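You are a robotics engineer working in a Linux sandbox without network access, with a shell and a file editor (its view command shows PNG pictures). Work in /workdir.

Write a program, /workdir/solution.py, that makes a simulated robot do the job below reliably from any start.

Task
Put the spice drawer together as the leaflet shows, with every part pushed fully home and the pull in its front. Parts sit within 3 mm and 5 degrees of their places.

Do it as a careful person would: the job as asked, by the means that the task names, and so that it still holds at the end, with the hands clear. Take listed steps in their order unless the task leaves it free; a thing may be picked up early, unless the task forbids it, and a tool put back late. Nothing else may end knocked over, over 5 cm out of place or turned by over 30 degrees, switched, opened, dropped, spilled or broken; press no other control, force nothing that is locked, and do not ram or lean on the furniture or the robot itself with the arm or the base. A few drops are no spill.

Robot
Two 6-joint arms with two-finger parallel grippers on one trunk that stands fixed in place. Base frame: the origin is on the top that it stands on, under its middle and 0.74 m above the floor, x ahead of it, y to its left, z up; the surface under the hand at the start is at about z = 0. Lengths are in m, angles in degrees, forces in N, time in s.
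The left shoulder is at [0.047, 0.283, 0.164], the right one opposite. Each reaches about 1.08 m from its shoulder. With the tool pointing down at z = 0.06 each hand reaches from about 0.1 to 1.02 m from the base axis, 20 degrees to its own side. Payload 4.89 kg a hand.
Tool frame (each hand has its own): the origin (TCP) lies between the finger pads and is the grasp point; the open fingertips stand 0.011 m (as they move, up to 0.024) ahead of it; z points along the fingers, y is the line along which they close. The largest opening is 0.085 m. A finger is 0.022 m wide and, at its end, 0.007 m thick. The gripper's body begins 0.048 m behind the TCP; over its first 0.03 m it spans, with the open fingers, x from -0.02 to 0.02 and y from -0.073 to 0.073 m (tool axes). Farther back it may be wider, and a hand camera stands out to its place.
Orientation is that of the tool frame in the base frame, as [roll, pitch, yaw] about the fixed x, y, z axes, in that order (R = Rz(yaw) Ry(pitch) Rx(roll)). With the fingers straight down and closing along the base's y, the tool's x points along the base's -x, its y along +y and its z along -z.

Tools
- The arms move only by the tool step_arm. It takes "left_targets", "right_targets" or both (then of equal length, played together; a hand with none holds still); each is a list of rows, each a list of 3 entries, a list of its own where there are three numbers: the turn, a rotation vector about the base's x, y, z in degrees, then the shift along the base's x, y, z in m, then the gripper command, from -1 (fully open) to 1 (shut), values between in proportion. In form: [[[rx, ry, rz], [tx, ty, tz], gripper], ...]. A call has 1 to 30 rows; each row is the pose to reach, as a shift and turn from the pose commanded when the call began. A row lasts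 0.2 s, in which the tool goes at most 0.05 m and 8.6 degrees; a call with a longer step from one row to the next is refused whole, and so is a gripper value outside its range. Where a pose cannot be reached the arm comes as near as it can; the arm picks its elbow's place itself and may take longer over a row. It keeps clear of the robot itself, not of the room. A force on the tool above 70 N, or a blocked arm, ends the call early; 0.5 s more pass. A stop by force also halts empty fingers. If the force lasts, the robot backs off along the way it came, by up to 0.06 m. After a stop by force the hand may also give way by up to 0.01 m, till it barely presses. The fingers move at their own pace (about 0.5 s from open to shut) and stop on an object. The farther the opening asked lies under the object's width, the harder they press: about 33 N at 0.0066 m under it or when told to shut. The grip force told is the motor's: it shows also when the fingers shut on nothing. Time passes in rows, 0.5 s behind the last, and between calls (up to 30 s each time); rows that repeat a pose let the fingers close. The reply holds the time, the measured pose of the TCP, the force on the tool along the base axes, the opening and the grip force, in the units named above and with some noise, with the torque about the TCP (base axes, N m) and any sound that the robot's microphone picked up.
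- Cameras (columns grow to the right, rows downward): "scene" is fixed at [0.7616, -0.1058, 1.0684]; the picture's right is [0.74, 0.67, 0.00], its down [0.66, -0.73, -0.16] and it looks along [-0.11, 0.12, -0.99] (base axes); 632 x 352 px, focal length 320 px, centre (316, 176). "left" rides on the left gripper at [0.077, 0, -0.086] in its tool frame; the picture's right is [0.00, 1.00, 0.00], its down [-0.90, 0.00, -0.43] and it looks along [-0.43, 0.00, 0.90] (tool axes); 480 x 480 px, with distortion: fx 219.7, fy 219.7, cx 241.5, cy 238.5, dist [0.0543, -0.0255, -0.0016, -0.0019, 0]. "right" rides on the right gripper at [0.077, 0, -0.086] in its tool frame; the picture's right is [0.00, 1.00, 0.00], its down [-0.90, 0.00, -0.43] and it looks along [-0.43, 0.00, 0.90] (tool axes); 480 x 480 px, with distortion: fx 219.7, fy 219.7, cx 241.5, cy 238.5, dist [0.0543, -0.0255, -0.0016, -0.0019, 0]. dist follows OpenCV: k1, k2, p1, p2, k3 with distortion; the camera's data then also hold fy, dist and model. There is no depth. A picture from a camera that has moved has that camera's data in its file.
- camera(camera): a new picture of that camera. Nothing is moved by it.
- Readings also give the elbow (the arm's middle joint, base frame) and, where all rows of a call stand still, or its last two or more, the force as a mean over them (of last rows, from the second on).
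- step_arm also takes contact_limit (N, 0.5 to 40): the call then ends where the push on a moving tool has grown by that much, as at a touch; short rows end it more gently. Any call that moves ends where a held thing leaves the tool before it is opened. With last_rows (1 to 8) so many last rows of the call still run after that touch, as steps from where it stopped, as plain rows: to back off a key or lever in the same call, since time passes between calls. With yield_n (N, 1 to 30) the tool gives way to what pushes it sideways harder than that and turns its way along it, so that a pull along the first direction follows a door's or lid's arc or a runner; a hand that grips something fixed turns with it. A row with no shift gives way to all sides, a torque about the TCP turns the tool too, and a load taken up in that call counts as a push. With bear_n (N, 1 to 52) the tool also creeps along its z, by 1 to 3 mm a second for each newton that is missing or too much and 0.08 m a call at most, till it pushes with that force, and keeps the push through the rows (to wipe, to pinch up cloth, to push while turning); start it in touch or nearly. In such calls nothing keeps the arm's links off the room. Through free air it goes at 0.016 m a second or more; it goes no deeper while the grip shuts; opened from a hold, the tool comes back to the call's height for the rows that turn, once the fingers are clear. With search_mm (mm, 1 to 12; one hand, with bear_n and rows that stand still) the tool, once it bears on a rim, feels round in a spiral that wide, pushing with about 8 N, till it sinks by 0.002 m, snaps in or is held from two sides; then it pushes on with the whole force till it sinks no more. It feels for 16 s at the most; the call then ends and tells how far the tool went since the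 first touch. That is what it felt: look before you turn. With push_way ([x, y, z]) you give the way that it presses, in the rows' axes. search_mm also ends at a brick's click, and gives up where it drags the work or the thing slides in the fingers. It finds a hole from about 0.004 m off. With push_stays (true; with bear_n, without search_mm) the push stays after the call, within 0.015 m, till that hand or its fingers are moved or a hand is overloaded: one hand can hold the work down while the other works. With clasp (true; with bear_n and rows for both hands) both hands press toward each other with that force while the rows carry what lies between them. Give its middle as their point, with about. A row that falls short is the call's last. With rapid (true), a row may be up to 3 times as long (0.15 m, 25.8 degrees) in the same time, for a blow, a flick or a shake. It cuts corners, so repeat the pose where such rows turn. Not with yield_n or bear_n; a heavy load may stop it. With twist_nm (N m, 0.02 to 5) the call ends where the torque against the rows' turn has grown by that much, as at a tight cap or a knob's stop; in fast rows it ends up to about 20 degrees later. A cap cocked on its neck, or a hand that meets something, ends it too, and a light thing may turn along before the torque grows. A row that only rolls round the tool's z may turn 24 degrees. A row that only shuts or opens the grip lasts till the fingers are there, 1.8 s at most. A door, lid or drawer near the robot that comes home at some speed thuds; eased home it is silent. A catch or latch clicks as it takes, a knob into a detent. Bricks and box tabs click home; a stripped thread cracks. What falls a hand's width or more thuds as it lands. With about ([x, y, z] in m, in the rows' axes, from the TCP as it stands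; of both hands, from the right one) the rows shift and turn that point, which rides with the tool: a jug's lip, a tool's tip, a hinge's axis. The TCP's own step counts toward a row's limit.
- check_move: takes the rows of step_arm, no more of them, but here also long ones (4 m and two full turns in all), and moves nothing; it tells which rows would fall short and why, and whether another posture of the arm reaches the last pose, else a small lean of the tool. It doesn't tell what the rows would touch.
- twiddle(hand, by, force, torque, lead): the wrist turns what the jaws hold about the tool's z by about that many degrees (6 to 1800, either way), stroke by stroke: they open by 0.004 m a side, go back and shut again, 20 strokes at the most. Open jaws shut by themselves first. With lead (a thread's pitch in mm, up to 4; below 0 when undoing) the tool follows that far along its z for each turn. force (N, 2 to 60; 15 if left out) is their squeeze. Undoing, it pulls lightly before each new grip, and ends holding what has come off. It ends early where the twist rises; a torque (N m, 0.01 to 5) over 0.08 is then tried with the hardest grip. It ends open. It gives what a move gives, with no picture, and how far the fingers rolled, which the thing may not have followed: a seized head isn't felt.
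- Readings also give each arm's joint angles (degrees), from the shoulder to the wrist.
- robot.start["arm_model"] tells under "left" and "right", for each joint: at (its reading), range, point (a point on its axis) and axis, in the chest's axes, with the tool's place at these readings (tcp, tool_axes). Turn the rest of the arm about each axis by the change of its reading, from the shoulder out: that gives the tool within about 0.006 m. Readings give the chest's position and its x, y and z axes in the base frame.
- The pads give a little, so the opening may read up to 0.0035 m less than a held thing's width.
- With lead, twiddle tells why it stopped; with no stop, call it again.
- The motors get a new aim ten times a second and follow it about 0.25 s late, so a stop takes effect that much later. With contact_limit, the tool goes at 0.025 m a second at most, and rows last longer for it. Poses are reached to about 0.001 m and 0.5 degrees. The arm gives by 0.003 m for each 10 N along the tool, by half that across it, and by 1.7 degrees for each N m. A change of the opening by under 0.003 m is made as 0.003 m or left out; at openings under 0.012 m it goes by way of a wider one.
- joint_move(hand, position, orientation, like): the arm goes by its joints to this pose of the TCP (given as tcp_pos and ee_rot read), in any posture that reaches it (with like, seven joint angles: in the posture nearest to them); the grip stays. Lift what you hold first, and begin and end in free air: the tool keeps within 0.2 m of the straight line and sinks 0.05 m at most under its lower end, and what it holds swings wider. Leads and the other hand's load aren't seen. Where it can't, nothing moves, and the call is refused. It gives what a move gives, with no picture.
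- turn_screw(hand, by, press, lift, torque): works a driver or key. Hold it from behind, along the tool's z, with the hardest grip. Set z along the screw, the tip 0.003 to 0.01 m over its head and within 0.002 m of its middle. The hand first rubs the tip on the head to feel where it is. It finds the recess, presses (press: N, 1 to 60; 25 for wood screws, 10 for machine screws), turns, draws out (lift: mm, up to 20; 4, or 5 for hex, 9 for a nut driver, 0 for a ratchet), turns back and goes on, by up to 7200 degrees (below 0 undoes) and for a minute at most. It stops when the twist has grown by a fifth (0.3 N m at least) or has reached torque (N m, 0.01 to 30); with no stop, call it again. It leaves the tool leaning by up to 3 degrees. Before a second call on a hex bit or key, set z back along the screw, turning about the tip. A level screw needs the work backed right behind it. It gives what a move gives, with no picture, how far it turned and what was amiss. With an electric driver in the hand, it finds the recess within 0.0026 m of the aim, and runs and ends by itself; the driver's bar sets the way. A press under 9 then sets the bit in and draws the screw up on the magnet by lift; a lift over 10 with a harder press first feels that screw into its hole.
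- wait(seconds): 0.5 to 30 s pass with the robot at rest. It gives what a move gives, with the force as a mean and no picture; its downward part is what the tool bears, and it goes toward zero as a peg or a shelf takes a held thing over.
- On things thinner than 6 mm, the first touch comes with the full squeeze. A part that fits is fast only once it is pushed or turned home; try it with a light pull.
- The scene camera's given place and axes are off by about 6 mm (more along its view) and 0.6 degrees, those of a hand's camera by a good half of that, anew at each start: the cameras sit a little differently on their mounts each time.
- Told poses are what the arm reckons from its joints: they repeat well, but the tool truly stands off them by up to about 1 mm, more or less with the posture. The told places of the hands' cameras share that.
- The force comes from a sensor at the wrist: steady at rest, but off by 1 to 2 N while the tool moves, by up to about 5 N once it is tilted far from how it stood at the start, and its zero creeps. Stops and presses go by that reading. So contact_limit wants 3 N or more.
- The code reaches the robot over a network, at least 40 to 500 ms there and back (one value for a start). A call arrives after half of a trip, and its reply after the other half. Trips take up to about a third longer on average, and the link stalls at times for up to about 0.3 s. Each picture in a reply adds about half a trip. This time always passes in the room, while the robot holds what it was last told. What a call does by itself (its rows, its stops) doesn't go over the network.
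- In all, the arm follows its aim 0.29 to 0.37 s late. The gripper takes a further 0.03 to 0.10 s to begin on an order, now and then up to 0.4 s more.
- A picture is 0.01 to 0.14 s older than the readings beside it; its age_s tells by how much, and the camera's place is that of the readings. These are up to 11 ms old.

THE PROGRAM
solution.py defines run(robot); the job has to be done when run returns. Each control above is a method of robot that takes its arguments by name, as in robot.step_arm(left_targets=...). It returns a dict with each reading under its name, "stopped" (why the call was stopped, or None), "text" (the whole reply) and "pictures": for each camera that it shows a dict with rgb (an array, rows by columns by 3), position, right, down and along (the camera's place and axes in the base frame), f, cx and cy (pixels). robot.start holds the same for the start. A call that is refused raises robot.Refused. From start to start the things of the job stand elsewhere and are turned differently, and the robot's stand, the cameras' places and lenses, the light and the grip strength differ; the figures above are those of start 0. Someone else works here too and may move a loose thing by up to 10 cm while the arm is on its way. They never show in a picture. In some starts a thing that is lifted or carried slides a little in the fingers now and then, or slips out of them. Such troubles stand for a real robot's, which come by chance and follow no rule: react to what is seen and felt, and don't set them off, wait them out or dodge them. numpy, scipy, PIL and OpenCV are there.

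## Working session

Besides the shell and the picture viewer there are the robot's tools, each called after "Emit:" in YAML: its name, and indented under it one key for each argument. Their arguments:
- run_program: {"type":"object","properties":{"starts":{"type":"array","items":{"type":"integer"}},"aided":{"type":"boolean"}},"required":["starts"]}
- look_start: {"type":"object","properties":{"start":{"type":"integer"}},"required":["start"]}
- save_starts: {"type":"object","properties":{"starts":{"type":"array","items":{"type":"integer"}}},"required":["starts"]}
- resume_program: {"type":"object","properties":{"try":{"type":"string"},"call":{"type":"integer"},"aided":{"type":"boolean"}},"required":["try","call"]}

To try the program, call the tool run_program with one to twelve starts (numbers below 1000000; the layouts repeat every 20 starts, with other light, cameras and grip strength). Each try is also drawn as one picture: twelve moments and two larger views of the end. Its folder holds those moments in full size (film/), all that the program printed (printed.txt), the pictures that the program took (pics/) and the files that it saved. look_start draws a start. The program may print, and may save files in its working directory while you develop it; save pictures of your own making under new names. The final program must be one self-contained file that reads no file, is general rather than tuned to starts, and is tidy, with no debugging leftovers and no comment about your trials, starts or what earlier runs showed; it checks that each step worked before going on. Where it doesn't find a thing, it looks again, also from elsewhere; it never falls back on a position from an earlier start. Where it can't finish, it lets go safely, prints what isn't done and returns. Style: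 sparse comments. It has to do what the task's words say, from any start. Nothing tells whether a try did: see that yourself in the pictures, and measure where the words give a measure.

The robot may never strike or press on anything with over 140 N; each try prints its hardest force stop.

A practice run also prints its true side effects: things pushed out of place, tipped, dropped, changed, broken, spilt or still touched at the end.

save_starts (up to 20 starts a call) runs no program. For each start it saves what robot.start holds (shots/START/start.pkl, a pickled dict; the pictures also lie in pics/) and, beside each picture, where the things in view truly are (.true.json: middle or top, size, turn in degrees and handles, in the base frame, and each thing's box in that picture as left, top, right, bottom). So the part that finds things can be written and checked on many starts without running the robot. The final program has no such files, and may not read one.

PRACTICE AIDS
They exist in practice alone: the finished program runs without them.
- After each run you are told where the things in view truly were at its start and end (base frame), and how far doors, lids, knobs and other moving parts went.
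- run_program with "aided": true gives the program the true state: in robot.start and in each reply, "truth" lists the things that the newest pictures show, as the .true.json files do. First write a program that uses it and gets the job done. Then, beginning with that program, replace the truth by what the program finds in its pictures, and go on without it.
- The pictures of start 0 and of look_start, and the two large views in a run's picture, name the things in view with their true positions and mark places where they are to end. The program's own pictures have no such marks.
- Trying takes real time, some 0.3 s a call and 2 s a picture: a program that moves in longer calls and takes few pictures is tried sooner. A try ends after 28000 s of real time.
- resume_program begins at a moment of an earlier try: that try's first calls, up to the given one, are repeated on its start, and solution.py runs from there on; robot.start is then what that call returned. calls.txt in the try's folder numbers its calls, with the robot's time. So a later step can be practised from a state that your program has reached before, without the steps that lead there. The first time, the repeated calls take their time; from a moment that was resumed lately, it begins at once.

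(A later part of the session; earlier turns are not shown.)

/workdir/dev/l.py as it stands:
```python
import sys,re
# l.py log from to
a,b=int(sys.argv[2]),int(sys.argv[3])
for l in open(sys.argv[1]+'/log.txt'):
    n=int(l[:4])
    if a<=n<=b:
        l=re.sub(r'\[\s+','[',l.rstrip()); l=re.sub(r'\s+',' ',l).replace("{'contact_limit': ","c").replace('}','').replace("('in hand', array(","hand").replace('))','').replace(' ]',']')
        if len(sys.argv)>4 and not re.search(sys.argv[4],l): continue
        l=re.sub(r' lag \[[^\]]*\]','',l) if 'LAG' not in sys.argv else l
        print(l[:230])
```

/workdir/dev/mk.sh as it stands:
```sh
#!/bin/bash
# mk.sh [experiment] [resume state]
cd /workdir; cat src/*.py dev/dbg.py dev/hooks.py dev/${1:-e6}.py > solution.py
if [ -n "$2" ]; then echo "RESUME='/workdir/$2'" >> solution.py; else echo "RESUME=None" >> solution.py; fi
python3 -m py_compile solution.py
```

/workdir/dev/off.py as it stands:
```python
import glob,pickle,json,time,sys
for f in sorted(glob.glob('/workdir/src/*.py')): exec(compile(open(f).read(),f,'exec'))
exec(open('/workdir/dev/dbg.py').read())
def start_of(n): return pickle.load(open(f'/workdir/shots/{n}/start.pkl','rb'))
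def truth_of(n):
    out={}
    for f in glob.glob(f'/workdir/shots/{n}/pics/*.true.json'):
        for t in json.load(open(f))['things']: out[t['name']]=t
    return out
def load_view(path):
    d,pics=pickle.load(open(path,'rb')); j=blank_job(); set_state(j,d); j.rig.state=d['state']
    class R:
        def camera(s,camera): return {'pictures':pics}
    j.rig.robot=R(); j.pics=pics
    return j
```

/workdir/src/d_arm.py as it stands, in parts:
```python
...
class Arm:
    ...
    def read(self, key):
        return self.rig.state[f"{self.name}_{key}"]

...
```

View /workdir/start0/pics/000_scene.png

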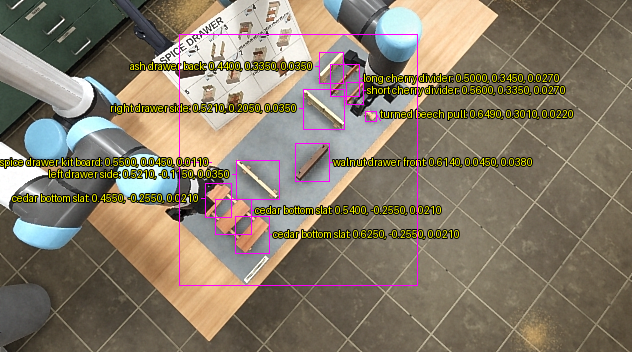

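```bash
cd /workdir; python3 dev/l.py runs/032_start52 213 262 | grep -v -E 'slat \[|  back|front \[' | cut -c1-200
```

```text
 213 438 TRUE short cherry divider [511. 335. 43.] yaw 90.0 tilt 0
 213 440 r 2 at [510.8 310.8 56.5] F [-0.3 0.1 -0.2] M [-0.01 -0.05 -0.02] w 6.1 part [16.89 289.04 4.84 -0.1 -0.24 -0.08]
 214 440 TRUE short cherry divider [489. 47. 109.] yaw 89.0 tilt 4
 214 443 r 12 at [489.4 22.3 125.4] F [0. -0.4 -0.5] M [0.07 -0.01 0.] w 6.1 part [-2.04 0.44 73.5 0.2 -0.14 0.01]
 215 446 l 12 at [457.6 205.9 209.4] F [0.3 0.7 0.4] M [-0.04 0.05 -0.02] w 0.0
 217 446 look 38 front 0.89/361 | right side 0.86/291 | left side 0.85/500 | first slat 0.91/15 | second slat 0.90/15 | third slat 0.44/29 | back 0.96/231 | long divider 0.82/278 | short divider 0.74/
 217 446 right side [0.02 -0.15 -0.02 -0.31 -0.08 -0.2]
 217 446 left side [-0.04 0.44 0.01 0.16 -0. 0.27]
 217 446 back [0.64 -0. 0.03 0.04 0.04 -0.12]
 217 446 long divider [-0.01 -0.85 0.01 -0.02 -0.1 -0.04]
 217 446 short divider hand[-1.57, -0.71, 0.38, 0.43, 2.82, 0.]
 218 446 TRUE short cherry divider [491. 46. 80.] yaw 89.0 tilt 1
 218 451 r 10 c5 at [490.9 21.4 95.1] F [-0.1 -0.2 -0.3] M [0.04 -0.02 0.01] w 6.1 part [0.3 0.37 42.54 -0.34 -0.6 -0.03]
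 219 453 r 5 c5 at [490.6 21.1 89.9] F [0.2 -0.3 0.1] M [0.04 0.05 0.01] w 6.1 part [0.01 0.07 37.34 -0.34 -0.6 -0.03]
 220 453 TRUE short cherry divider [491. 46. 57.] yaw 89.0 tilt 1
 220 455 r 7 c5 at [490.7 21.3 72.1] F [0.1 0.5 0.6] M [-0.06 0.03 0.01] w 6.1 part [0.13 0.27 19.54 -0.34 -0.6 -0.03]
 221 456 r 5 c5 at [490.7 21.6 70.7] F [0.7 0.1 0.7] M [0.03 0.08 0.] w 6.1 part [0.13 0.56 18.14 -0.34 -0.6 -0.03] stopped in row 3 (right hand): the force on the tool changed by as much as was asked
 222 458 r 3 at [490.6 21.7 78.3] F [0.4 0.2 -1.4] M [0. 0.08 -0.01] w 6.1 part [0.02 0.67 25.74 -0.34 -0.6 -0.03]
 225 459 look 39 front 0.91/340 | right side 0.97/229 | left side 0.91/447 | first slat 0.00/0 | second slat 0.00/0 | third slat 0.30/13 | back 0.93/205 | long divider 0.83/167 | short divider 0.85/17
 225 459 right side [0.15 0.03 0.01 -0.21 -0.01 -0.26]
 225 459 left side [0.05 0.38 -0. -0.02 -0.04 0.29]
 225 459 back [0.65 0.01 0.06 0.01 0.01 -0.11]
 225 459 long divider [0.12 -0.99 -0.01 -0.07 0.01 0.05]
 225 459 short divider hand[-1.53, -0.71, 0.32, 0.53, 2.89, -0.02]
 226 462 r 6 c5 at [491.2 20.7 71.8] F [0.1 -0.9 0.] M [0.14 0.04 0.02] w 6.1 part [0.79 -0.18 19.48 0.42 -0.68 -0.01]
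 227 464 r 5 c5 at [491.3 20.9 67.4] F [0.6 0. -0.1] M [0. 0.09 0.02] w 6.1 part [0.89 0.02 15.08 0.42 -0.68 -0.01]
 228 468 r 12 at [491. 21.2 67.6] F [0.2 -1. -0.2] M [0.12 -0.01 0.01] w 6.1 part [0.58 0.32 15.28 0.42 -0.68 -0.01]
 229 468 TRUE short cherry divider [491. 46. 39.] yaw 90.0 tilt 0
 229 469 r 4 c12 at [490.9 21.2 54.2] F [0.4 0. -0.8] M [0.01 0.06 0.01] w 6.1 part [0.5 0.32 1.88 0.42 -0.68 -0.01]
 230 471 r 5 at [491.2 21.4 52.4] F [0.1 -0.6 2.1] M [0.14 0.14 0.06] w 6.1 part [0.75 0.64 0.16 0.62 -0.68 0.09]
 231 472 r 1 at [491.2 21.2 52.1] F [1. -0.2 -0.5] M [0.05 0.14 0.03] w 16.0
 232 474 r 5 at [490.7 21. 112.] F [0.6 -0.5 -0.5] M [0.1 0.08 -0.02] w 16.0
 234 474 look 40 front 0.89/357 | right side 0.94/294 | left side 0.91/508 | first slat 0.71/1 | second slat 0.95/9 | third slat 0.61/31 | back 0.96/241 | long divider 0.82/246 | short divider 0.93/22
 234 474 right side [0.26 -0.17 -0.02 -0.22 -0.03 -1.65]
 234 474 left side [0.12 0.03 0. 0.02 0. 1.07]
 234 474 back [0.53 -0.86 0.05 0.02 0.03 0.01]
 234 474 long divider [-0.13 -0.96 -0.01 -0.07 -0.06 0.34]
 234 474 short divider [0.73 0.23 0.06 0.01 -0.32 -0.04]
 234 474 SAVED s234
 234 474 INSTALL pull
 235 477 l 1 at [457.6 205.9 209.4] F [0.3 0.7 0.3] M [-0.06 0.04 -0.04] w 0.0
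 237 480 l 9 at [519.4 220.2 480.] F [-0.6 -0.1 0.6] M [0.01 -0.09 0.] w 0.0
 238 485 r 18 at [610.8 296.2 93.1] F [1. -0.4 -0.2] M [0.08 0.15 0.03] w 50.2
 239 485 look 41 pull 0.86/151
 239 485 pull [98.74 255.89 22.06 14.99 0.34 4.81]
 240 486 r 1 at [610.6 298.2 82.3] F [0.6 -0.5 0.4] M [0.07 0.08 0.01] w 50.2
 241 489 r 10 c6 at [611.2 298. 37.8] F [1.2 -0.2 -0.2] M [0.04 0.18 0.04] w 50.2
 242 490 r 1 at [611.2 297.9 38.1] F [1.1 -0.4 1.2] M [0. 0.15 0.04] w 25.5
 243 490 TRUE turned beech pull [599. 301. 38.] yaw 95.0 tilt 90
 243 492 r 2 at [611. 297.8 53.9] F [0.6 -0.1 0.3] M [0.01 0.09 0.01] w 25.5 part [7.74 255.51 -3.21 15.01 0.35 5.22]
 244 492 TRUE turned beech pull [626. 45. 40.] yaw 90.0 tilt 91
 244 495 r 12 at [636.8 45.3 57.2] F [0. -0.1 0.1] M [0.02 0. 0.] w 25.5 part [35.92 0.11 -0.21 -0.2 0.11 0.08]
 245 495 TRUE spice drawer leaflet [199. 114. 133.] yaw 91.0 tilt 0
 245 498 l 13 at [548.2 180. 184.1] F [0.2 0.7 0.6] M [-0.03 0.04 -0.02] w 0.0
 247 498 look 42 front 0.91/439 | right side 0.97/376 | left side 0.90/338 | first slat 0.94/25 | second slat 0.75/26 | third slat 0.66/23 | back 0.95/115 | long divider 0.87/185 | short divider 0.78/
 247 498 right side [-0.09 -0.17 -0.02 -0.17 0.01 -1.71]
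 247 498 left side [-0.06 -0.17 -0.05 0. -0.01 1.01]
 247 498 back [0.62 -0.87 0. -0.02 -0.02 0.17]
 247 498 long divider [-0.38 -1.15 -0.03 0.01 0.26 0.19]
 247 498 short divider [0.62 0.2 0. -0. -0.01 0.2]
 247 498 pull hand[-0.3 , -0.82, 0.39, 0.12, -1.39, -0.22]
 248 505 l 18 at [379.9 46.9 41.5] F [-1.4 -0.1 0.] M [-0.01 -0.2 0.] w 0.0 the left forearm leant on something, up to 6 N
 249 507 l 6 at [390.1 47. 41.2] F [-0.9 -0.4 -0.1] M [0.03 -0.12 0.01] w 0.0 the left forearm leant on something, up to 6 N
 251 507 look 43 front 0.91/256 | right side 0.90/342 | left side 0.90/194 | first slat 0.98/29 | second slat 0.70/21 | third slat 0.62/6 | back 0.79/82 | long divider 0.72/191 | short divider 0.90/14
 251 507 right side [-0.1 -0.06 0.01 0.04 -0.05 -1.65]
 251 507 left side [0.04 -0.13 -0. -0.01 -0.02 1.]
 251 507 back [0.73 -1.03 0.01 -0.02 0.07 0.02]
 251 507 long divider [-0.48 -1.03 0.01 -0.01 0.28 0.29]
 251 507 short divider [0.87 -0.42 0.02 -0.05 -0.06 -0.16]
 251 507 pull hand[-0.3 , -0.75, 0.41, 0.13, -1.44, -0.32]
 252 507 TRUE turned beech pull [603. 46. 42.] yaw 89.0 tilt 92
 252 511 r 7 at [614.8 45.5 58.1] F [1. -0.1 -0.5] M [0.04 0.13 -0.01] w 25.5 part [14.74 0.34 0.11 0.08 0.12 -0.77]
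 253 511 TRUE ash drawer back [407. 46. 35.] yaw 90.0 tilt 0
 253 511 TRUE long cherry divider [484. 46. 38.] yaw 0.0 tilt 0
 253 511 TRUE short cherry divider [484. 46. 38.] yaw 90.0 tilt 0
 253 511 TRUE turned beech pull [582. 45. 41.] yaw 90.0 tilt 90
 253 514 r 10 c15 at [593.6 45.2 57.8] F [1.6 -0.5 -1.1] M [0.05 -0.04 0.01] w 25.5 part [-6.36 -0.52 -0.26 -0.43 -0.18 0.24] stopped in row 10 (right hand): the force on the tool changed by as much a
 255 514 look 44 front 0.92/284 | right side 0.89/441 | left side 0.89/288 | first slat 0.99/50 | second slat 0.78/51 | third slat 0.00/0 | back 0.75/68 | long divider 0.89/189 | short divider 0.55/28
 255 514 right side [0.1 0.11 -0.02 -0.02 -0.09 -1.55]
 255 514 left side [0.39 -0.32 -0.11 -0.01 -0.08 0.41]
 255 514 back [1.49 -0.71 0.01 -0.06 0.05 -0.43]
 255 514 long divider [0.21 -0.57 -0.01 -0.05 0.34 -0.09]
 255 514 short divider [0.45 -0.09 0.13 -0.02 0.02 0.16]
 256 517 r 1 at [593.6 45.4 57.9] F [0.6 -0.3 -0.6] M [0.07 0.09 0.] w 36.5
 257 518 r 4 at [594. 45.5 127.8] F [0.6 0.1 -0.2] M [-0.01 0.08 -0.03] w 36.5
 258 519 l 1 at [378.9 46.9 41.8] F [-0.5 -0.7 0.2] M [0.09 -0.06 0.03] w 0.0
 259 520 r 1 at [595.3 46.4 149.9] F [-0.3 0.3 -0.6] M [-0.04 -0.04 0.] w 36.5
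 261 525 r 13 at [519.7 -219.9 480.] F [0.4 -0.6 -1.] M [0.1 0.09 -0.01] w 36.5
 262 526 l 3 at [339.8 46.5 150.1] F [-0.9 -0.2 -0.1] M [0.02 -0.14 -0.01] w 0.0
```

```bash
cd /workdir; tail -30 runs/032_start52/printed.txt; ls runs/032_start52/film; grep -n '' runs/032_start52/calls.txt | sed -n '225,250p' | cut -c1-160
```

```text
 298   588 TROUBLE the drawer is not as it was
00_0s.png
01_26s.png
02_58s.png
03_100s.png
04_130s.png
05_165s.png
06_210s.png
07_264s.png
08_329s.png
09_415s.png
10_517s.png
11_590s.png
225:225 459.1 s camera
226:226 462.5 s step_arm
227:227 464.3 s step_arm
228:228 467.5 s step_arm
229:229 469.1 s step_arm
230:230 470.9 s step_arm
231:231 472.1 s step_arm
232:232 473.9 s step_arm
233:233 474.2 s camera
234:234 474.5 s camera
235:235 476.9 s step_arm
236:236 477.9 s joint_move
237:237 480.5 s step_arm
238:238 484.9 s step_arm
239:239 485.1 s camera
240:240 486.4 s step_arm
241:241 489.2 s step_arm
242:242 490.4 s step_arm
243:243 491.6 s step_arm
244:244 494.8 s step_arm
245:245 498.2 s step_arm
246:246 498.5 s camera
247:247 498.8 s camera
248:248 504.7 s step_arm
249:249 506.7 s step_arm
250:250 506.9 s camera
```

```bash
cd /workdir; for d in runs/03[012]_*; do grep -H 'leant\|LEAFLET\|TRUE spice' $d/log.txt | sed -E 's/lag \[[^]]*\]//; s/F \[[^]]*\] M \[[^]]*\]//; s/ +/ /g' | cut -c1-200; done; python3 - <<'E'
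import pickle,json
print(open('/workdir/shots/12/pics/000_scene.true.json').read()[:1500] if __import__('os').path.exists('/workdir/shots/12/pics/000_scene.true.json') else __import__('os').listdir('/workdir/shots/12'))
E
```

```text
runs/032_start50/log.txt: 262 507 r 19 at [427.9 37.6 41. ] w 0.0 the right forearm leant on something, up to 10 N
runs/032_start50/log.txt: 263 508 r 6 at [437.9 37.1 39.9] w 0.0 the right forearm leant on something, up to 4 N
runs/032_start52/log.txt: 245 495 TRUE spice drawer leaflet [199. 114. 133.] yaw 91.0 tilt 0
runs/032_start52/log.txt: 248 505 l 18 at [379.9 46.9 41.5] w 0.0 the left forearm leant on something, up to 6 N
runs/032_start52/log.txt: 249 507 l 6 at [390.1 47. 41.2] w 0.0 the left forearm leant on something, up to 6 N
runs/032_start59/log.txt: 18 46 TRUE spice drawer leaflet [221. -44. 133.] yaw 81.0 tilt 0
runs/032_start59/log.txt: 86 193 TRUE spice drawer leaflet [235. -49. 133.] yaw 85.0 tilt 0
{"time_s": 0.0, "things": [{"name": "left drawer side", "centre": [0.471, -0.115, 0.035], "size": [0.01, 0.174, 0.052], "yaw": 90.0, "tilt": 0, "foot_top_z": [0.009, 0.061], "box": [267, 140, 331, 182]}, {"name": "right drawer side", "centre": [0.471, 0.205, 0.035], "size": [0.01, 0.174, 0.052], "yaw": 90.0, "tilt": 0, "foot_top_z": [0.009, 0.061], "box": [352, 211, 425, 265]}, {"name": "cedar bottom slat", "centre": [0.405, -0.255, 0.021], "size": [0.113, 0.048, 0.006], "yaw": 93.0, "tilt": 0, "foot_top_z": [0.018, 0.024], "box": [274, 121, 312, 146]}, {"name": "cedar bottom slat", "centre": [0.49, -0.255, 0.021], "size": [0.113, 0.048, 0.006], "yaw": 88.0, "tilt": 0, "foot_top_z": [0.018, 0.024], "box": [247, 130, 284, 156]}, {"name": "cedar bottom slat", "centre": [0.575, -0.255, 0.021], "size": [0.113, 0.048, 0.006], "yaw":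 92.0, "tilt": 0, "foot_top_z": [0.018, 0.024], "box": [217, 139, 255, 167]}, {"name": "ash drawer back", "centre": [0.39, 0.335, 0.035], "size": [0.112, 0.01, 0.052], "yaw": 90.0, "tilt": 0, "foot_top_z": [0.009, 0.061], "box": [443, 233, 499, 291]}, {"name": "long cherry divider", "centre": [0.45, 0.345, 0.027], "size": [0.152, 0.006, 0.036], "yaw": 90.0, "tilt": 0, "foot_top_z": [0.009, 0.045], "box": [418, 249, 487, 318]}, {"name": "short cherry divider", "centre": [0.51, 0.335, 0.027], "size": [0.109, 0.006, 0.036], "yaw": 90.0, "tilt": 0, "foot_top_z": [0.009, 0.045], "box": [399, 267, 448, 322]}, {"name": "turned beech pull", "centre": [0.599, 0.
```

View /workdir/runs/032_start52/film/10_517s.png

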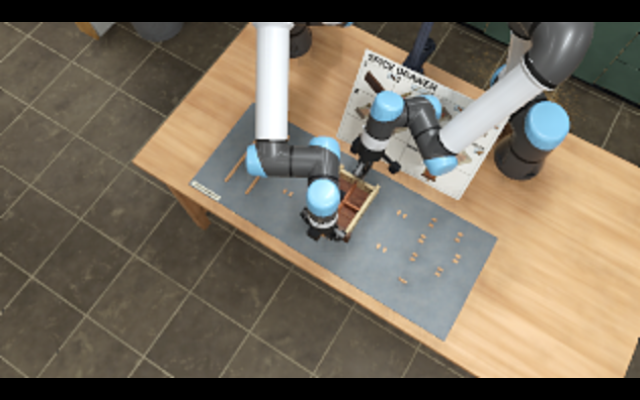

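```bash
cd /workdir; cat dev/mont.py; python3 dev/mont.py /tmp/m.png 4 1.2 300,20,600,240 runs/032_start52/film/*.png; cat dev/t_strain.py; grep -A3 -h 'leaflet' shots/{12,19,10}/pics/000_scene.true.json | python3 -c "
import sys,json
for l in sys.stdin:
    l=l.replace('}{\"time','}\n{\"time')
    for m in l.split('\n'):
        if m.startswith('{'):
            for t in json.loads(m)['things']:
                if 'leaflet' in t['name'] or 'board' in t['name']: print(t)
"
```

```text
import sys,cv2,numpy as np
# mont.py out cols scale x0,y0,x1,y1|- files...
out,cols,sc,crop=sys.argv[1],int(sys.argv[2]),float(sys.argv[3]),sys.argv[4]
ims=[]
for f in sys.argv[5:]:
    im=cv2.imread(f)
    if crop!='-':
        x0,y0,x1,y1=map(int,crop.split(',')); im=im[y0:y1,x0:x1]
    im=cv2.resize(im,None,fx=sc,fy=sc,interpolation=cv2.INTER_CUBIC)
    cv2.putText(im,f.split('/')[-1][:-4],(3,14),0,0.5,(0,255,255),1)
    ims.append(im)
h=max(i.shape[0] for i in ims); w=max(i.shape[1] for i in ims)
W=np.zeros((h*-(-len(ims)//cols),w*cols,3),np.uint8)
for k,i in enumerate(ims): W[h*(k//cols):h*(k//cols)+i.shape[0],w*(k%cols):w*(k%cols)+i.shape[1]]=i
cv2.imwrite(out,W)
exec(open('/workdir/dev/off.py').read())
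L=pickle.load(open('/workdir/dev/layouts.pkl','rb'))
j=blank_job(); l,r=j.arms
def depth(arm,T):
    stretch,twist,links=arm.posture(T)
    if not 170<stretch<805 or abs(twist)>168: return 500
    return max(radius-j.easel.query(np.linspace(a,b,20))[0].min() for a,b,radius in links)
def setup(n):
    j.board.T,j.leaflet.T=L[n]; j.easel=cKDTree(apply(j.leaflet.T,EASEL)); j.front.T=j.board.T@at(64,0,9)
def row(name,arm,f):
    v=[]
    for n in range(20):
        setup(n); T=f(); v.append(max(depth(arm,T),depth(arm,arm.above(T))))
    print('%-22s'%name,arm.name[0],' '.join('%4d'%x if x>-15 else '   .' for x in v))
F=lambda: j.front.T
def watch(a,x,y,aside,z,lean): return lambda: F()@hand(x,y+aside*a.side,z,0,-lean*a.side)
def brace(a,x,z,lean,h=None,side=0): return lambda: F()@pose((x+np.sign(x)*17,0,z),(0,lean,0))@pose(turn=(-side*a.side,0,0))@hand(z=fingertip(0),heading=-90*a.side if h is None else h)
if __name__=='__main__':
    setup(4); T=brace(l,9,9,25)(); A=l.above(T); print(p6(A),depth(l,A),depth(l,at(*(np.array([630,-36,155])-A[:3,3]))@A))
    print(' '*24,' '.join('%4d'%n for n in range(20)))
    B=lambda: j.board.T
    row('pick side',l,lambda:B()@at(54,160,9)@hand(-43,0,42)); row('pick side',r,lambda:B()@at(54,-160,9)@hand(-43,0,42))
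    for x in(-95,75): row('pick slat %d'%x,r,lambda:B()@at(x,-300,18)@hand(0,0,17,90))
    row('pick back',l,lambda:B()@at(-110,290,9)@hand(0,0,40,-90)); row('pick short',l,lambda:B()@at(10,290,9)@hand(0,20,32,-90))
    row('pick pull',l,lambda:B()@at(99,256,22)@hand(11,0,16))
    for a,s in((l,1),(r,-1)):
        row('side',a,lambda:F()@hand(-48,57*s,42)); row('watch side',a.other,watch(a.other,36,57*s,72,108,40))
        row('square',a,lambda:F()@hand(-145,57*s,62))
    row('slat',r,lambda:F()@hand(-206,0,22,90)); row('watch slat',l,watch(l,-110,0,101,100,35)); row('push',r,lambda:F()@hand(-65,0,27,90))
    for lean in (25,15,5,0): row('brace %d'%lean,l,brace(l,9,9,lean))
    for side in (20,40): row('brace 15 side %d'%side,l,brace(l,9,9,15,side=side)); row('brace 15 h180 side %d'%side,l,brace(l,9,9,10,h=180,side=side))
    row('back',l,lambda:F()@hand(-160,0,40,-90)); row('watch back',r,watch(r,-45,0,101,110,35))
    row('long',l,lambda:F()@hand(-82,0,43,0)); row('watch long',r,watch(r,-5,0,80,115,40))
    row('short',l,lambda:F()@hand(-82,20,43,-90)); row('watch short',r,watch(r,35,0,101,110,35))
    row('pull',l,lambda:F()@hand(51,0,48,0)); row('watch pull',r,watch(r,125,0,75,85,40)); row('brace back',r,brace(r,-165,24,-8))
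    row('pull',r,lambda:F()@hand(51,0,48,0)); row('watch pull',l,watch(l,125,0,75,85,40)); row('brace back',l,brace(l,-165,24,-8))
{'name': 'spice drawer kit board', 'centre': [0.5, 0.045, 0.011], 'size': [0.86, 0.34, 0.021], 'yaw': 90.0, 'tilt': 0, 'foot_top_z': [0.0, 0.021], 'box': [181, 110, 552, 352]}
{'name': 'spice drawer leaflet', 'centre': [0.182, 0.109, 0.133], 'size': [0.42, 0.193, 0.265], 'yaw': 96.0, 'tilt': 0, 'foot_top_z': [0.0, 0.265], 'box': [362, 51, 586, 243]}
{'name': 'spice drawer leaflet', 'centre': [0.204, -0.042, 0.133], 'size': [0.42, 0.193, 0.265], 'yaw': 77.0, 'tilt': 0, 'foot_top_z': [0.0, 0.265], 'box': [114, 3, 294, 183]}
{'name': 'spice drawer kit board', 'centre': [0.55, -0.105, 0.011], 'size': [0.86, 0.34, 0.021], 'yaw': 90.0, 'tilt': 0, 'foot_top_z': [0.0, 0.021], 'box': [155, 71, 431, 352]}
{'name': 'spice drawer kit board', 'centre': [0.55, 0.045, 0.011], 'size': [0.86, 0.34, 0.021], 'yaw': 90.0, 'tilt': 0, 'foot_top_z': [0.0, 0.021], 'box': [154, 26, 530, 342]}
{'name': 'spice drawer leaflet', 'centre': [0.229, 0.118, 0.133], 'size': [0.42, 0.193, 0.265], 'yaw': 98.0, 'tilt': 0, 'foot_top_z': [0.0, 0.265], 'box': [343, 0, 560, 155]}
```

View /tmp/m.png

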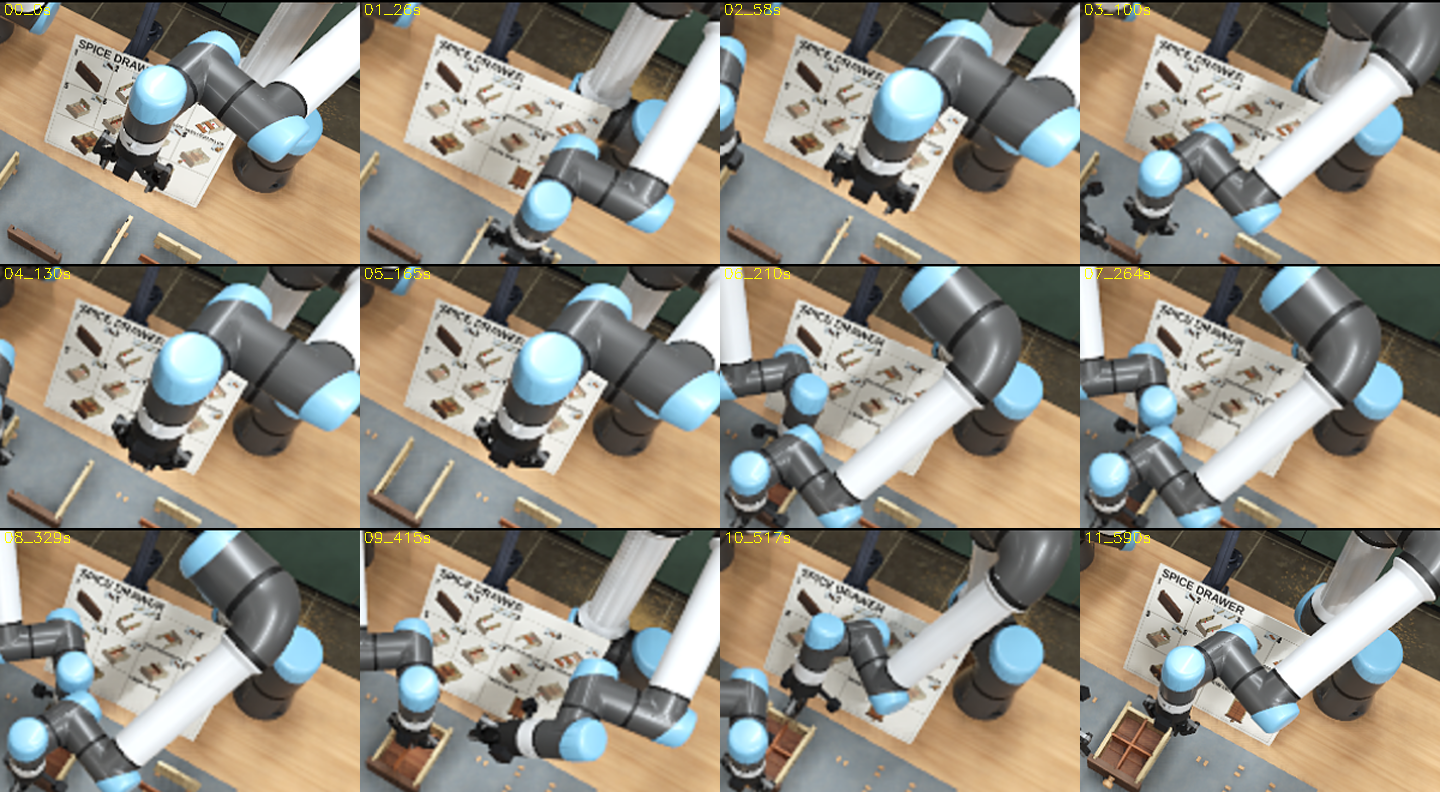

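```bash
cd /workdir; cat dev/off.py; dev/mk.sh e6; python3 dev/t_strain.py; python3 dev/l.py runs/032_start52 73 82 | grep -v -E 'slat \[|side \[|front \[' | cut -c1-150; sed -n 73,80p runs/032_start52/calls.txt
```

```text
import glob,pickle,json,time,sys
for f in sorted(glob.glob('/workdir/src/*.py')): exec(compile(open(f).read(),f,'exec'))
exec(open('/workdir/dev/dbg.py').read())
def start_of(n): return pickle.load(open(f'/workdir/shots/{n}/start.pkl','rb'))
def truth_of(n):
    out={}
    for f in glob.glob(f'/workdir/shots/{n}/pics/*.true.json'):
        for t in json.load(open(f))['things']: out[t['name']]=t
    return out
def load_view(path):
    d,pics=pickle.load(open(path,'rb')); j=blank_job(); set_state(j,d); j.rig.state=d['state']
    class R:
        def camera(s,camera): return {'pictures':pics}
    j.rig.robot=R(); j.pics=pics
    return j
[ 651.93  -56.    150.   -113.44 -113.44   25.15] 32.34974127878564 12.742235094321202
                            0    1    2    3    4    5    6    7    8    9   10   11   12   13   14   15   16   17   18   19
pick side              l    .    .    .    .    .    .    .    .    .    .    .    .   -5    .    .    .    .    .    .    .
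pick side              r    .    .    .    .    .    .    .    .    .    .    .    .    .    .    .    .    .    .    .   -1
pick slat -95          r    .    .    .    .    .    .    .    .    .    .    .    .    .    .    .    .    .    .    .    3
pick slat 75           r    .    .    .    .    .    .    2    .    .    .    .  -12    .    .    .    .    .    .    .   -2
pick back              l    .    .    .    .    .    .    .    .    .    .    .    .    2    .    .    .    .    .    .    .
pick short             l    .   -1    .    .    .    .  500    .    .  -13    1    .   30    .    .    .    .    .    .    .
pick pull              l    .    9    .    .  -11    .    .    .    .    1   13    .   38    .    .    .    .  -14    .    .
side                   l    .    .    .    .    .    .    .    .    .    .    .    .    .    .    .    .    .    .    .    .
watch side             r    .    .    .    .    .    .    .    .    .    .    .  -12    .    .    .    .    .    .  -14    4
square                 l    .    .    .    .    .    .    .    .    .    .    .    .    .    .    .    .    .    .    .    .
side                   r    .    .    .    .    .    .    .    .    .    .    .    .    .    .    .    .    .    .    .   -6
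watch side             l    .    0    .    .  -13    .    .    .    .  -14   -5    .   17    .    .    .    .    .    .    .
square                 r    .    .    .    .    .    .    .    .    .    .    .    .    .    .    .    .    .    .    .    .
slat                   r    .    .    .    .    .    .    .    .    .    .    .    .    .    .    .    .    .    .    .    .
watch slat             l    .    .    .    .    .    .    .    .    .    .    .    .   -4    .    .    .    .    .    .    .
push                   r    .    .    .    .    .    .    .    .    .    .    .    .    .    .    .    .    .    .    .   -9
brace 25               l   24   40    1   -1   41   34    .   16    .   36   36    9   36   -9   24   22    2   11    1   25
brace 15               l  -14   12  -13    .   19   -3    .    .    .    0    2    .   16    .   -9   -8   -1    .    .    0
brace 5                l    .   -3    .    .   -2    .    .    .    .    .  -13    .    3    .    .    .   -6    .    .    .
brace 0                l    .   -9    .    .  -10    .    .    .    .    .    .    .   -2    .    .    .   -9    .    .    .
brace 15 side 20       l  -13   16    .    .   10  -10    .    .    .    1    7    .   25    .  -14  -14  -12    .    .    .
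brace 15 h180 side 20  l  500  500    .  500    3    .    .  500  500  500  500    .  500  500  500  500  500  500  500    .
brace 15 side 40       l   -3   20    .    .   11   -7    .  -12    .   13   20    .   42    .  -14  -13    .   -5    .    .
brace 15 h180 side 40  l  500  500  500  500  500  500    .  500  500  500  500  500  500  500  500  500  500  500  500    .
back                   l    .    .    .    .    .    .    .    .    .    .    .    .    .    .    .    .    .    .    .    .
watch back             r    .    .    .    .    .    .    .    .    .    .    .    .    .    .    .    .    .    .    .   -1
long                   l    .    .    .    .    .    .    .    .    .    .    .    .    .    .    .    .    .    .    .    .
watch long             r    .    .    .    .    .    .    .    .    .    .    .    .    .    .    .    .    .    .    .    0
short                  l    .    .    .    .    .    .    .    .    .    .    .    .    .    .    .    .    .    .    .    .
watch short            r    .    .    .    .    .    .    .    .    .    .    .  -14    .    .    .    .    .    .    .    0
pull                   l    .   -4    .    .   -3    .    .    .    .    .  -14    .    2    .    .    .   -7    .    .    .
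watch pull             r    .    .    1    .    .    .   15    .    .    .    .    0    .    .    .    .    .    .    0    3
brace back             r    .    .    .    .    .    .    .    .    .    .    .    .    .    .    .    .    .    .    .    .
pull                   r    .    .  -10    .    .    .    .    .    .    .    .   -9    .    5  -11    .    .    .    0   13
watch pull             l    3   21    .    .   10   -9    .   -5    .   19   28    .   47    .    .    .    .    3    .    .
brace back             l    .    .    .    .    .    .    .    .    .    .    .    .    .    .    .    .    .    .    .    .
 73 176 r 15 at [350.8 46. 37.1] F [-0.1 0.1 -0.3] M [-0.01 -0.03 0.02] w 47.9 part [-180.22 0.88 4.05 -0.1 -0.4 -0.01]
 74 180 l 14 at [427.4 155.6 124.] F [-0.1 0.8 0.1] M [-0.06 0.03 -0.01] w 0.0
 76 180 look 16 front 0.81/62 | right side 0.83/240 | left side 0.82/333 | first slat 0.76/293
 76 180 first slat hand[0.07, -1. , 0.35, -0.01, 0.38, -0.04]
 77 185 l 16 at [595.2 44.9 58.] F [-0.4 -0.1 0.5] M [0.01 -0.06 0.] w 0.0
 78 187 l 6 at [586.1 44.5 57.9] F [-0.2 -0.2 -0.1] M [0.04 -0.02 0.] w 0.0
 80 187 look 17 front 0.87/185 | right side 0.74/180 | left side 0.74/368 | first slat 0.69/159
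 80 187 first slat hand[-0.11, -0.99, 0.41, -0.09, 0.47, -0.09]
 81 190 r 5 at [359.1 44.1 32.6] F [0.1 0. -0.3] M [0.01 0.01 -0.01] w 47.9 part [-172.61 -1.3 -0.53 -0.16 -0.44 -3.83]
 82 196 r 23 c9 at [404.7 43.4 33.3] F [-0.8 0. 0.4] M [-0.04 -0.06 -0.03] w 47.9 part [-127.04 -1.81 0.19 -0.25 -0.33 -0.12]
73 176.3 s step_arm
74 179.9 s step_arm
75 180.1 s camera
76 180.4 s camera
77 185.3 s step_arm
78 187.3 s step_arm
79 187.5 s camera
80 187.8 s camera
```

```bash
cd /workdir; python3 dev/l.py runs/032_start46 64 106 | cut -c1-190
```

```text
 64 170 look 14 front 0.86/499 | right side 0.91/612 | left side 0.92/502
 64 170 front [63.61 -0.63 9.13 -0.02 0.01 -0.31]
 64 170 right side [0.26 0.14 0.01 0.06 -0.07 -0.23]
 64 170 left side [0.21 -0.3 -0.01 -0.41 0.17 0.68]
 64 170 SAVED s064
 64 170 INSTALL first slat
 65 175 l 12 at [520.2 220.8 480.3] F [-0.1 0.3 -0.3] M [-0.04 -0.03 -0.01] w 0.0
 66 179 r 17 at [575.1 -283.2 91.5] F [0.1 0. 0.4] M [0.02 0. 0.01] w 72.8
 67 179 look 15 first slat 0.94/137
 67 179 first slat [-94.56 -300.6 17.77 0.1 -0.06 -177.08]
 68 181 r 1 at [574.8 -284.1 81.2] F [0.5 0.5 1.] M [-0.07 0.06 0.01] w 72.8
 69 184 r 10 c6 at [575. -284.1 35.8] F [-0.1 0.3 0.3] M [-0.02 -0.03 0.01] w 72.8
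 70 186 r 1 at [575.1 -284.2 36.3] F [-0.3 0. 3.6] M [0. 0.11 0.02] w 48.1
 71 186 TRUE cedar bottom slat [573. -283. 36.] yaw 138.0 tilt 0
 71 187 r 2 at [575.1 -284.1 52.] F [-0.3 0.8 0.3] M [-0.11 -0.03 0.01] w 48.1 part [-123.33 -300.79 18.99 0.12 -0.02 -176.76]
 72 187 TRUE cedar bottom slat [326. -109. 22.] yaw -46.0 tilt 0
 72 194 r 29 at [324.7 -106.5 37.1] F [0.2 -0.3 0.8] M [0.04 0.02 0.01] w 48.1 part [-176.38 1.04 4.73 0.58 -0.27 -0.56]
 73 198 l 17 at [325. 35.5 108.8] F [0.7 0.3 0.6] M [-0.06 0.11 -0.12] w 0.0
 75 198 look 16 front 0.88/65 | right side 0.87/184 | left side 0.81/467 | first slat 0.68/246
 75 198 front [64.15 -0.6 8.9 -0.06 -0.01 -0.1]
 75 198 right side [-0.13 0.19 -0.02 -0.15 -0.03 -0.28]
 75 198 left side [0.18 -0.34 -0.01 -0.35 0.05 0.53]
 75 198 first slat hand[0.14, 0.41, -0.58, -0.04, 0.18, -0.05]
 76 204 l 19 at [500.2 66.9 41.3] F [0.5 0.8 0.7] M [-0.08 0.04 0.] w 0.0
 77 206 l 6 at [492.5 60.4 40.4] F [0.4 0.7 0.4] M [-0.07 0.06 -0.01] w 0.0
 79 206 look 17 front 0.89/141 | right side 0.91/150 | left side 0.80/447 | first slat 0.83/161
 79 206 front [63.51 -0.85 9.09 0.08 0.03 -0.19]
 79 206 right side [-0.11 0.12 -0.02 0.17 -0.02 -0.24]
 79 206 left side [0.49 -0.23 0.06 -0.24 0.12 0.62]
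 79 206 first slat hand[0.3 , 0.45, -0.74, 0.04, 0.16, -0.03]
 80 206 TRUE cedar bottom slat [326. -105. 17.] yaw -48.0 tilt 1
 80 210 r 4 at [324.8 -102.4 32.] F [-0.1 0.3 -0.2] M [-0.04 -0.03 0.02] w 48.1 part [-173.5 0.87 -0.23 0.27 -0.57 -2.85]
 81 210 TRUE left drawer side [458. -57. 35.] yaw 136.0 tilt 0
 81 210 TRUE cedar bottom slat [339. -95. 16.] yaw -45.0 tilt 1
 81 213 r 22 c9 at [337.7 -92.4 31.7] F [-1.6 -1.1 0.3] M [-0.04 -0.08 -0.11] w 48.1 part [-157.46 -1.22 -0.55 0.29 -0.05 -0.35] stopped in row 11 (right hand): the force on the tool changed
 83 213 look 18 front 0.57/104 | right side 0.74/158 | left side 0.66/445 | first slat 0.75/162
 83 213 front [66.61 -0.56 9.07 0.1 -0.03 2.52]
 83 213 right side [0.2 0.16 -0.02 0.07 -0. -2.21]
 83 213 left side [0.87 -0.25 -0.01 -0.24 0.03 -1.83]
 83 213 first slat hand[1.67, 0.48, -1.05, 0.14, -0.48, -0.09]
 84 216 r 4 at [327.5 -102.5 31.5] F [0.5 0.5 0.2] M [-0.05 0.09 0.02] w 48.1 part [-173.99 7.23 0.07 0.95 -0.12 -2.74]
 87 217 look 19 front 0.78/129 | right side 0.77/150 | left side 0.78/419 | first slat 0.77/180
 87 217 front [67.33 -0.39 9.15 0.02 0.03 3.52]
 87 217 right side [0.01 -0.16 0.01 0.12 0. -3.27]
 87 217 left side [0.19 -0.23 0.06 -0.23 0.08 -2.64]
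 87 217 first slat hand[1.64, 0.51, -0.92, 0.17, -0.58, -0.12]
 88 220 r 3 at [329.6 -101. 32.6] F [0.1 -0.4 -0.1] M [0.07 0.02 0.01] w 48.1 part [-172.51 10.19 0.45 0. -0.41 -3.72]
 89 220 TRUE cedar bottom slat [363. -70. 17.] yaw -41.0 tilt 0
 89 225 r 21 c9 at [361.2 -67.7 32.4] F [-0.7 -0.6 3.6] M [-0.02 0.03 0.05] w 48.1 part [-126.49 8.39 0.19 0.12 -0.5 0.48]
 91 225 look 20 front 0.85/124 | right side 0.70/174 | left side 0.84/411 | first slat 0.78/125
 91 225 front [68.1 -0.31 9.08 0.04 -0. 1.94]
 91 225 right side [-0.01 0.26 0.01 0.16 0.02 -2.1]
 91 225 left side [-0.17 -0.08 0.01 -0.2 0. -1.26]
 91 225 first slat hand[1.56, 0.39, -0.81, -0.09, -0.51, -0.12]
 92 228 r 1 at [361.3 -67.5 31.6] F [0.1 0. 0.1] M [0.03 0.02 0.02] w 58.3
 93 230 r 4 at [338.3 -101. 55.6] F [0.1 0.6 0.3] M [-0.07 0.03 0.03] w 58.3
 94 231 r 1 at [338.3 -101.2 55.5] F [0.4 0.6 0.2] M [-0.07 0.09 0.02] w 0.0
 95 231 TRUE cedar bottom slat [375. -57. 17.] yaw -42.0 tilt 0
 95 234 r 9 c10 at [352.1 -84.6 36.] F [0. 0.8 0.9] M [-0.09 0.01 0.] w 0.0 stopped in row 9 (right hand): the force on the tool changed by as much as was asked; the commanded pose now lies 
 96 236 r 7 at [349.7 -88.2 104.3] F [-0.4 0.5 0.3] M [-0.06 -0.05 -0.01] w 0.0
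 98 236 look 21 front 0.90/299 | right side 0.95/306 | left side 0.93/561 | first slat 0.77/179
 98 236 front [68.69 -0.63 9.16 -0.02 -0.15 1.81]
 98 236 right side [0.42 0.2 -0.04 0.17 0.02 -2.06]
 98 236 left side [-0.46 0.34 0.08 -0.12 0.16 -1.06]
 98 236 first slat [-109.63 0.37 1.06 0.2 0.13 0.63]
 99 240 r 5 at [350.3 -87.8 56.1] F [-0.9 0.1 0.5] M [0.01 -0.12 0.01] w 0.0
 100 241 r 1 at [350.3 -87.8 55.9] F [-0.6 0. 0.8] M [0.02 -0.07 0.01] w 0.0
 101 241 TRUE cedar bottom slat [387. -45. 17.] yaw -43.0 tilt 0
 101 241 TRUE cedar bottom slat [633. -223. 21.] yaw 133.0 tilt 0
 101 241 TRUE cedar bottom slat [693. -163. 21.] yaw 137.0 tilt 0
 101 244 r 9 c12 at [365.6 -69.9 36.8] F [-1.3 -0.4 4.1] M [-0.16 -0.08 -0.05] w 0.0
 102 244 TRUE cedar bottom slat [412. -20. 17.] yaw -43.0 tilt 0
 102 246 r 11 c12 at [388. -47.2 35.5] F [0.2 1.3 1.3] M [-0.19 0.08 -0.02] w 0.0
 103 246 TRUE cedar bottom slat [437. 4. 17.] yaw -43.0 tilt 0
 103 250 r 11 c12 at [410.4 -23. 34.6] F [0. 1.7 2.7] M [-0.3 0.11 -0.05] w 0.0
 104 250 TRUE cedar bottom slat [456. 24. 17.] yaw -44.0 tilt 0
 104 253 r 10 c12 at [428.2 -3.9 34.6] F [-1.4 0.5 2.] M [-0.4 0.11 -0.14] w 0.0 stopped in row 10 (right hand): the force on the tool changed by as much as was asked; the commanded pose now
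 105 255 r 7 at [400.2 -34.2 102.8] F [0.3 2.2 1.7] M [-0.32 0.13 -0.04] w 0.0
```

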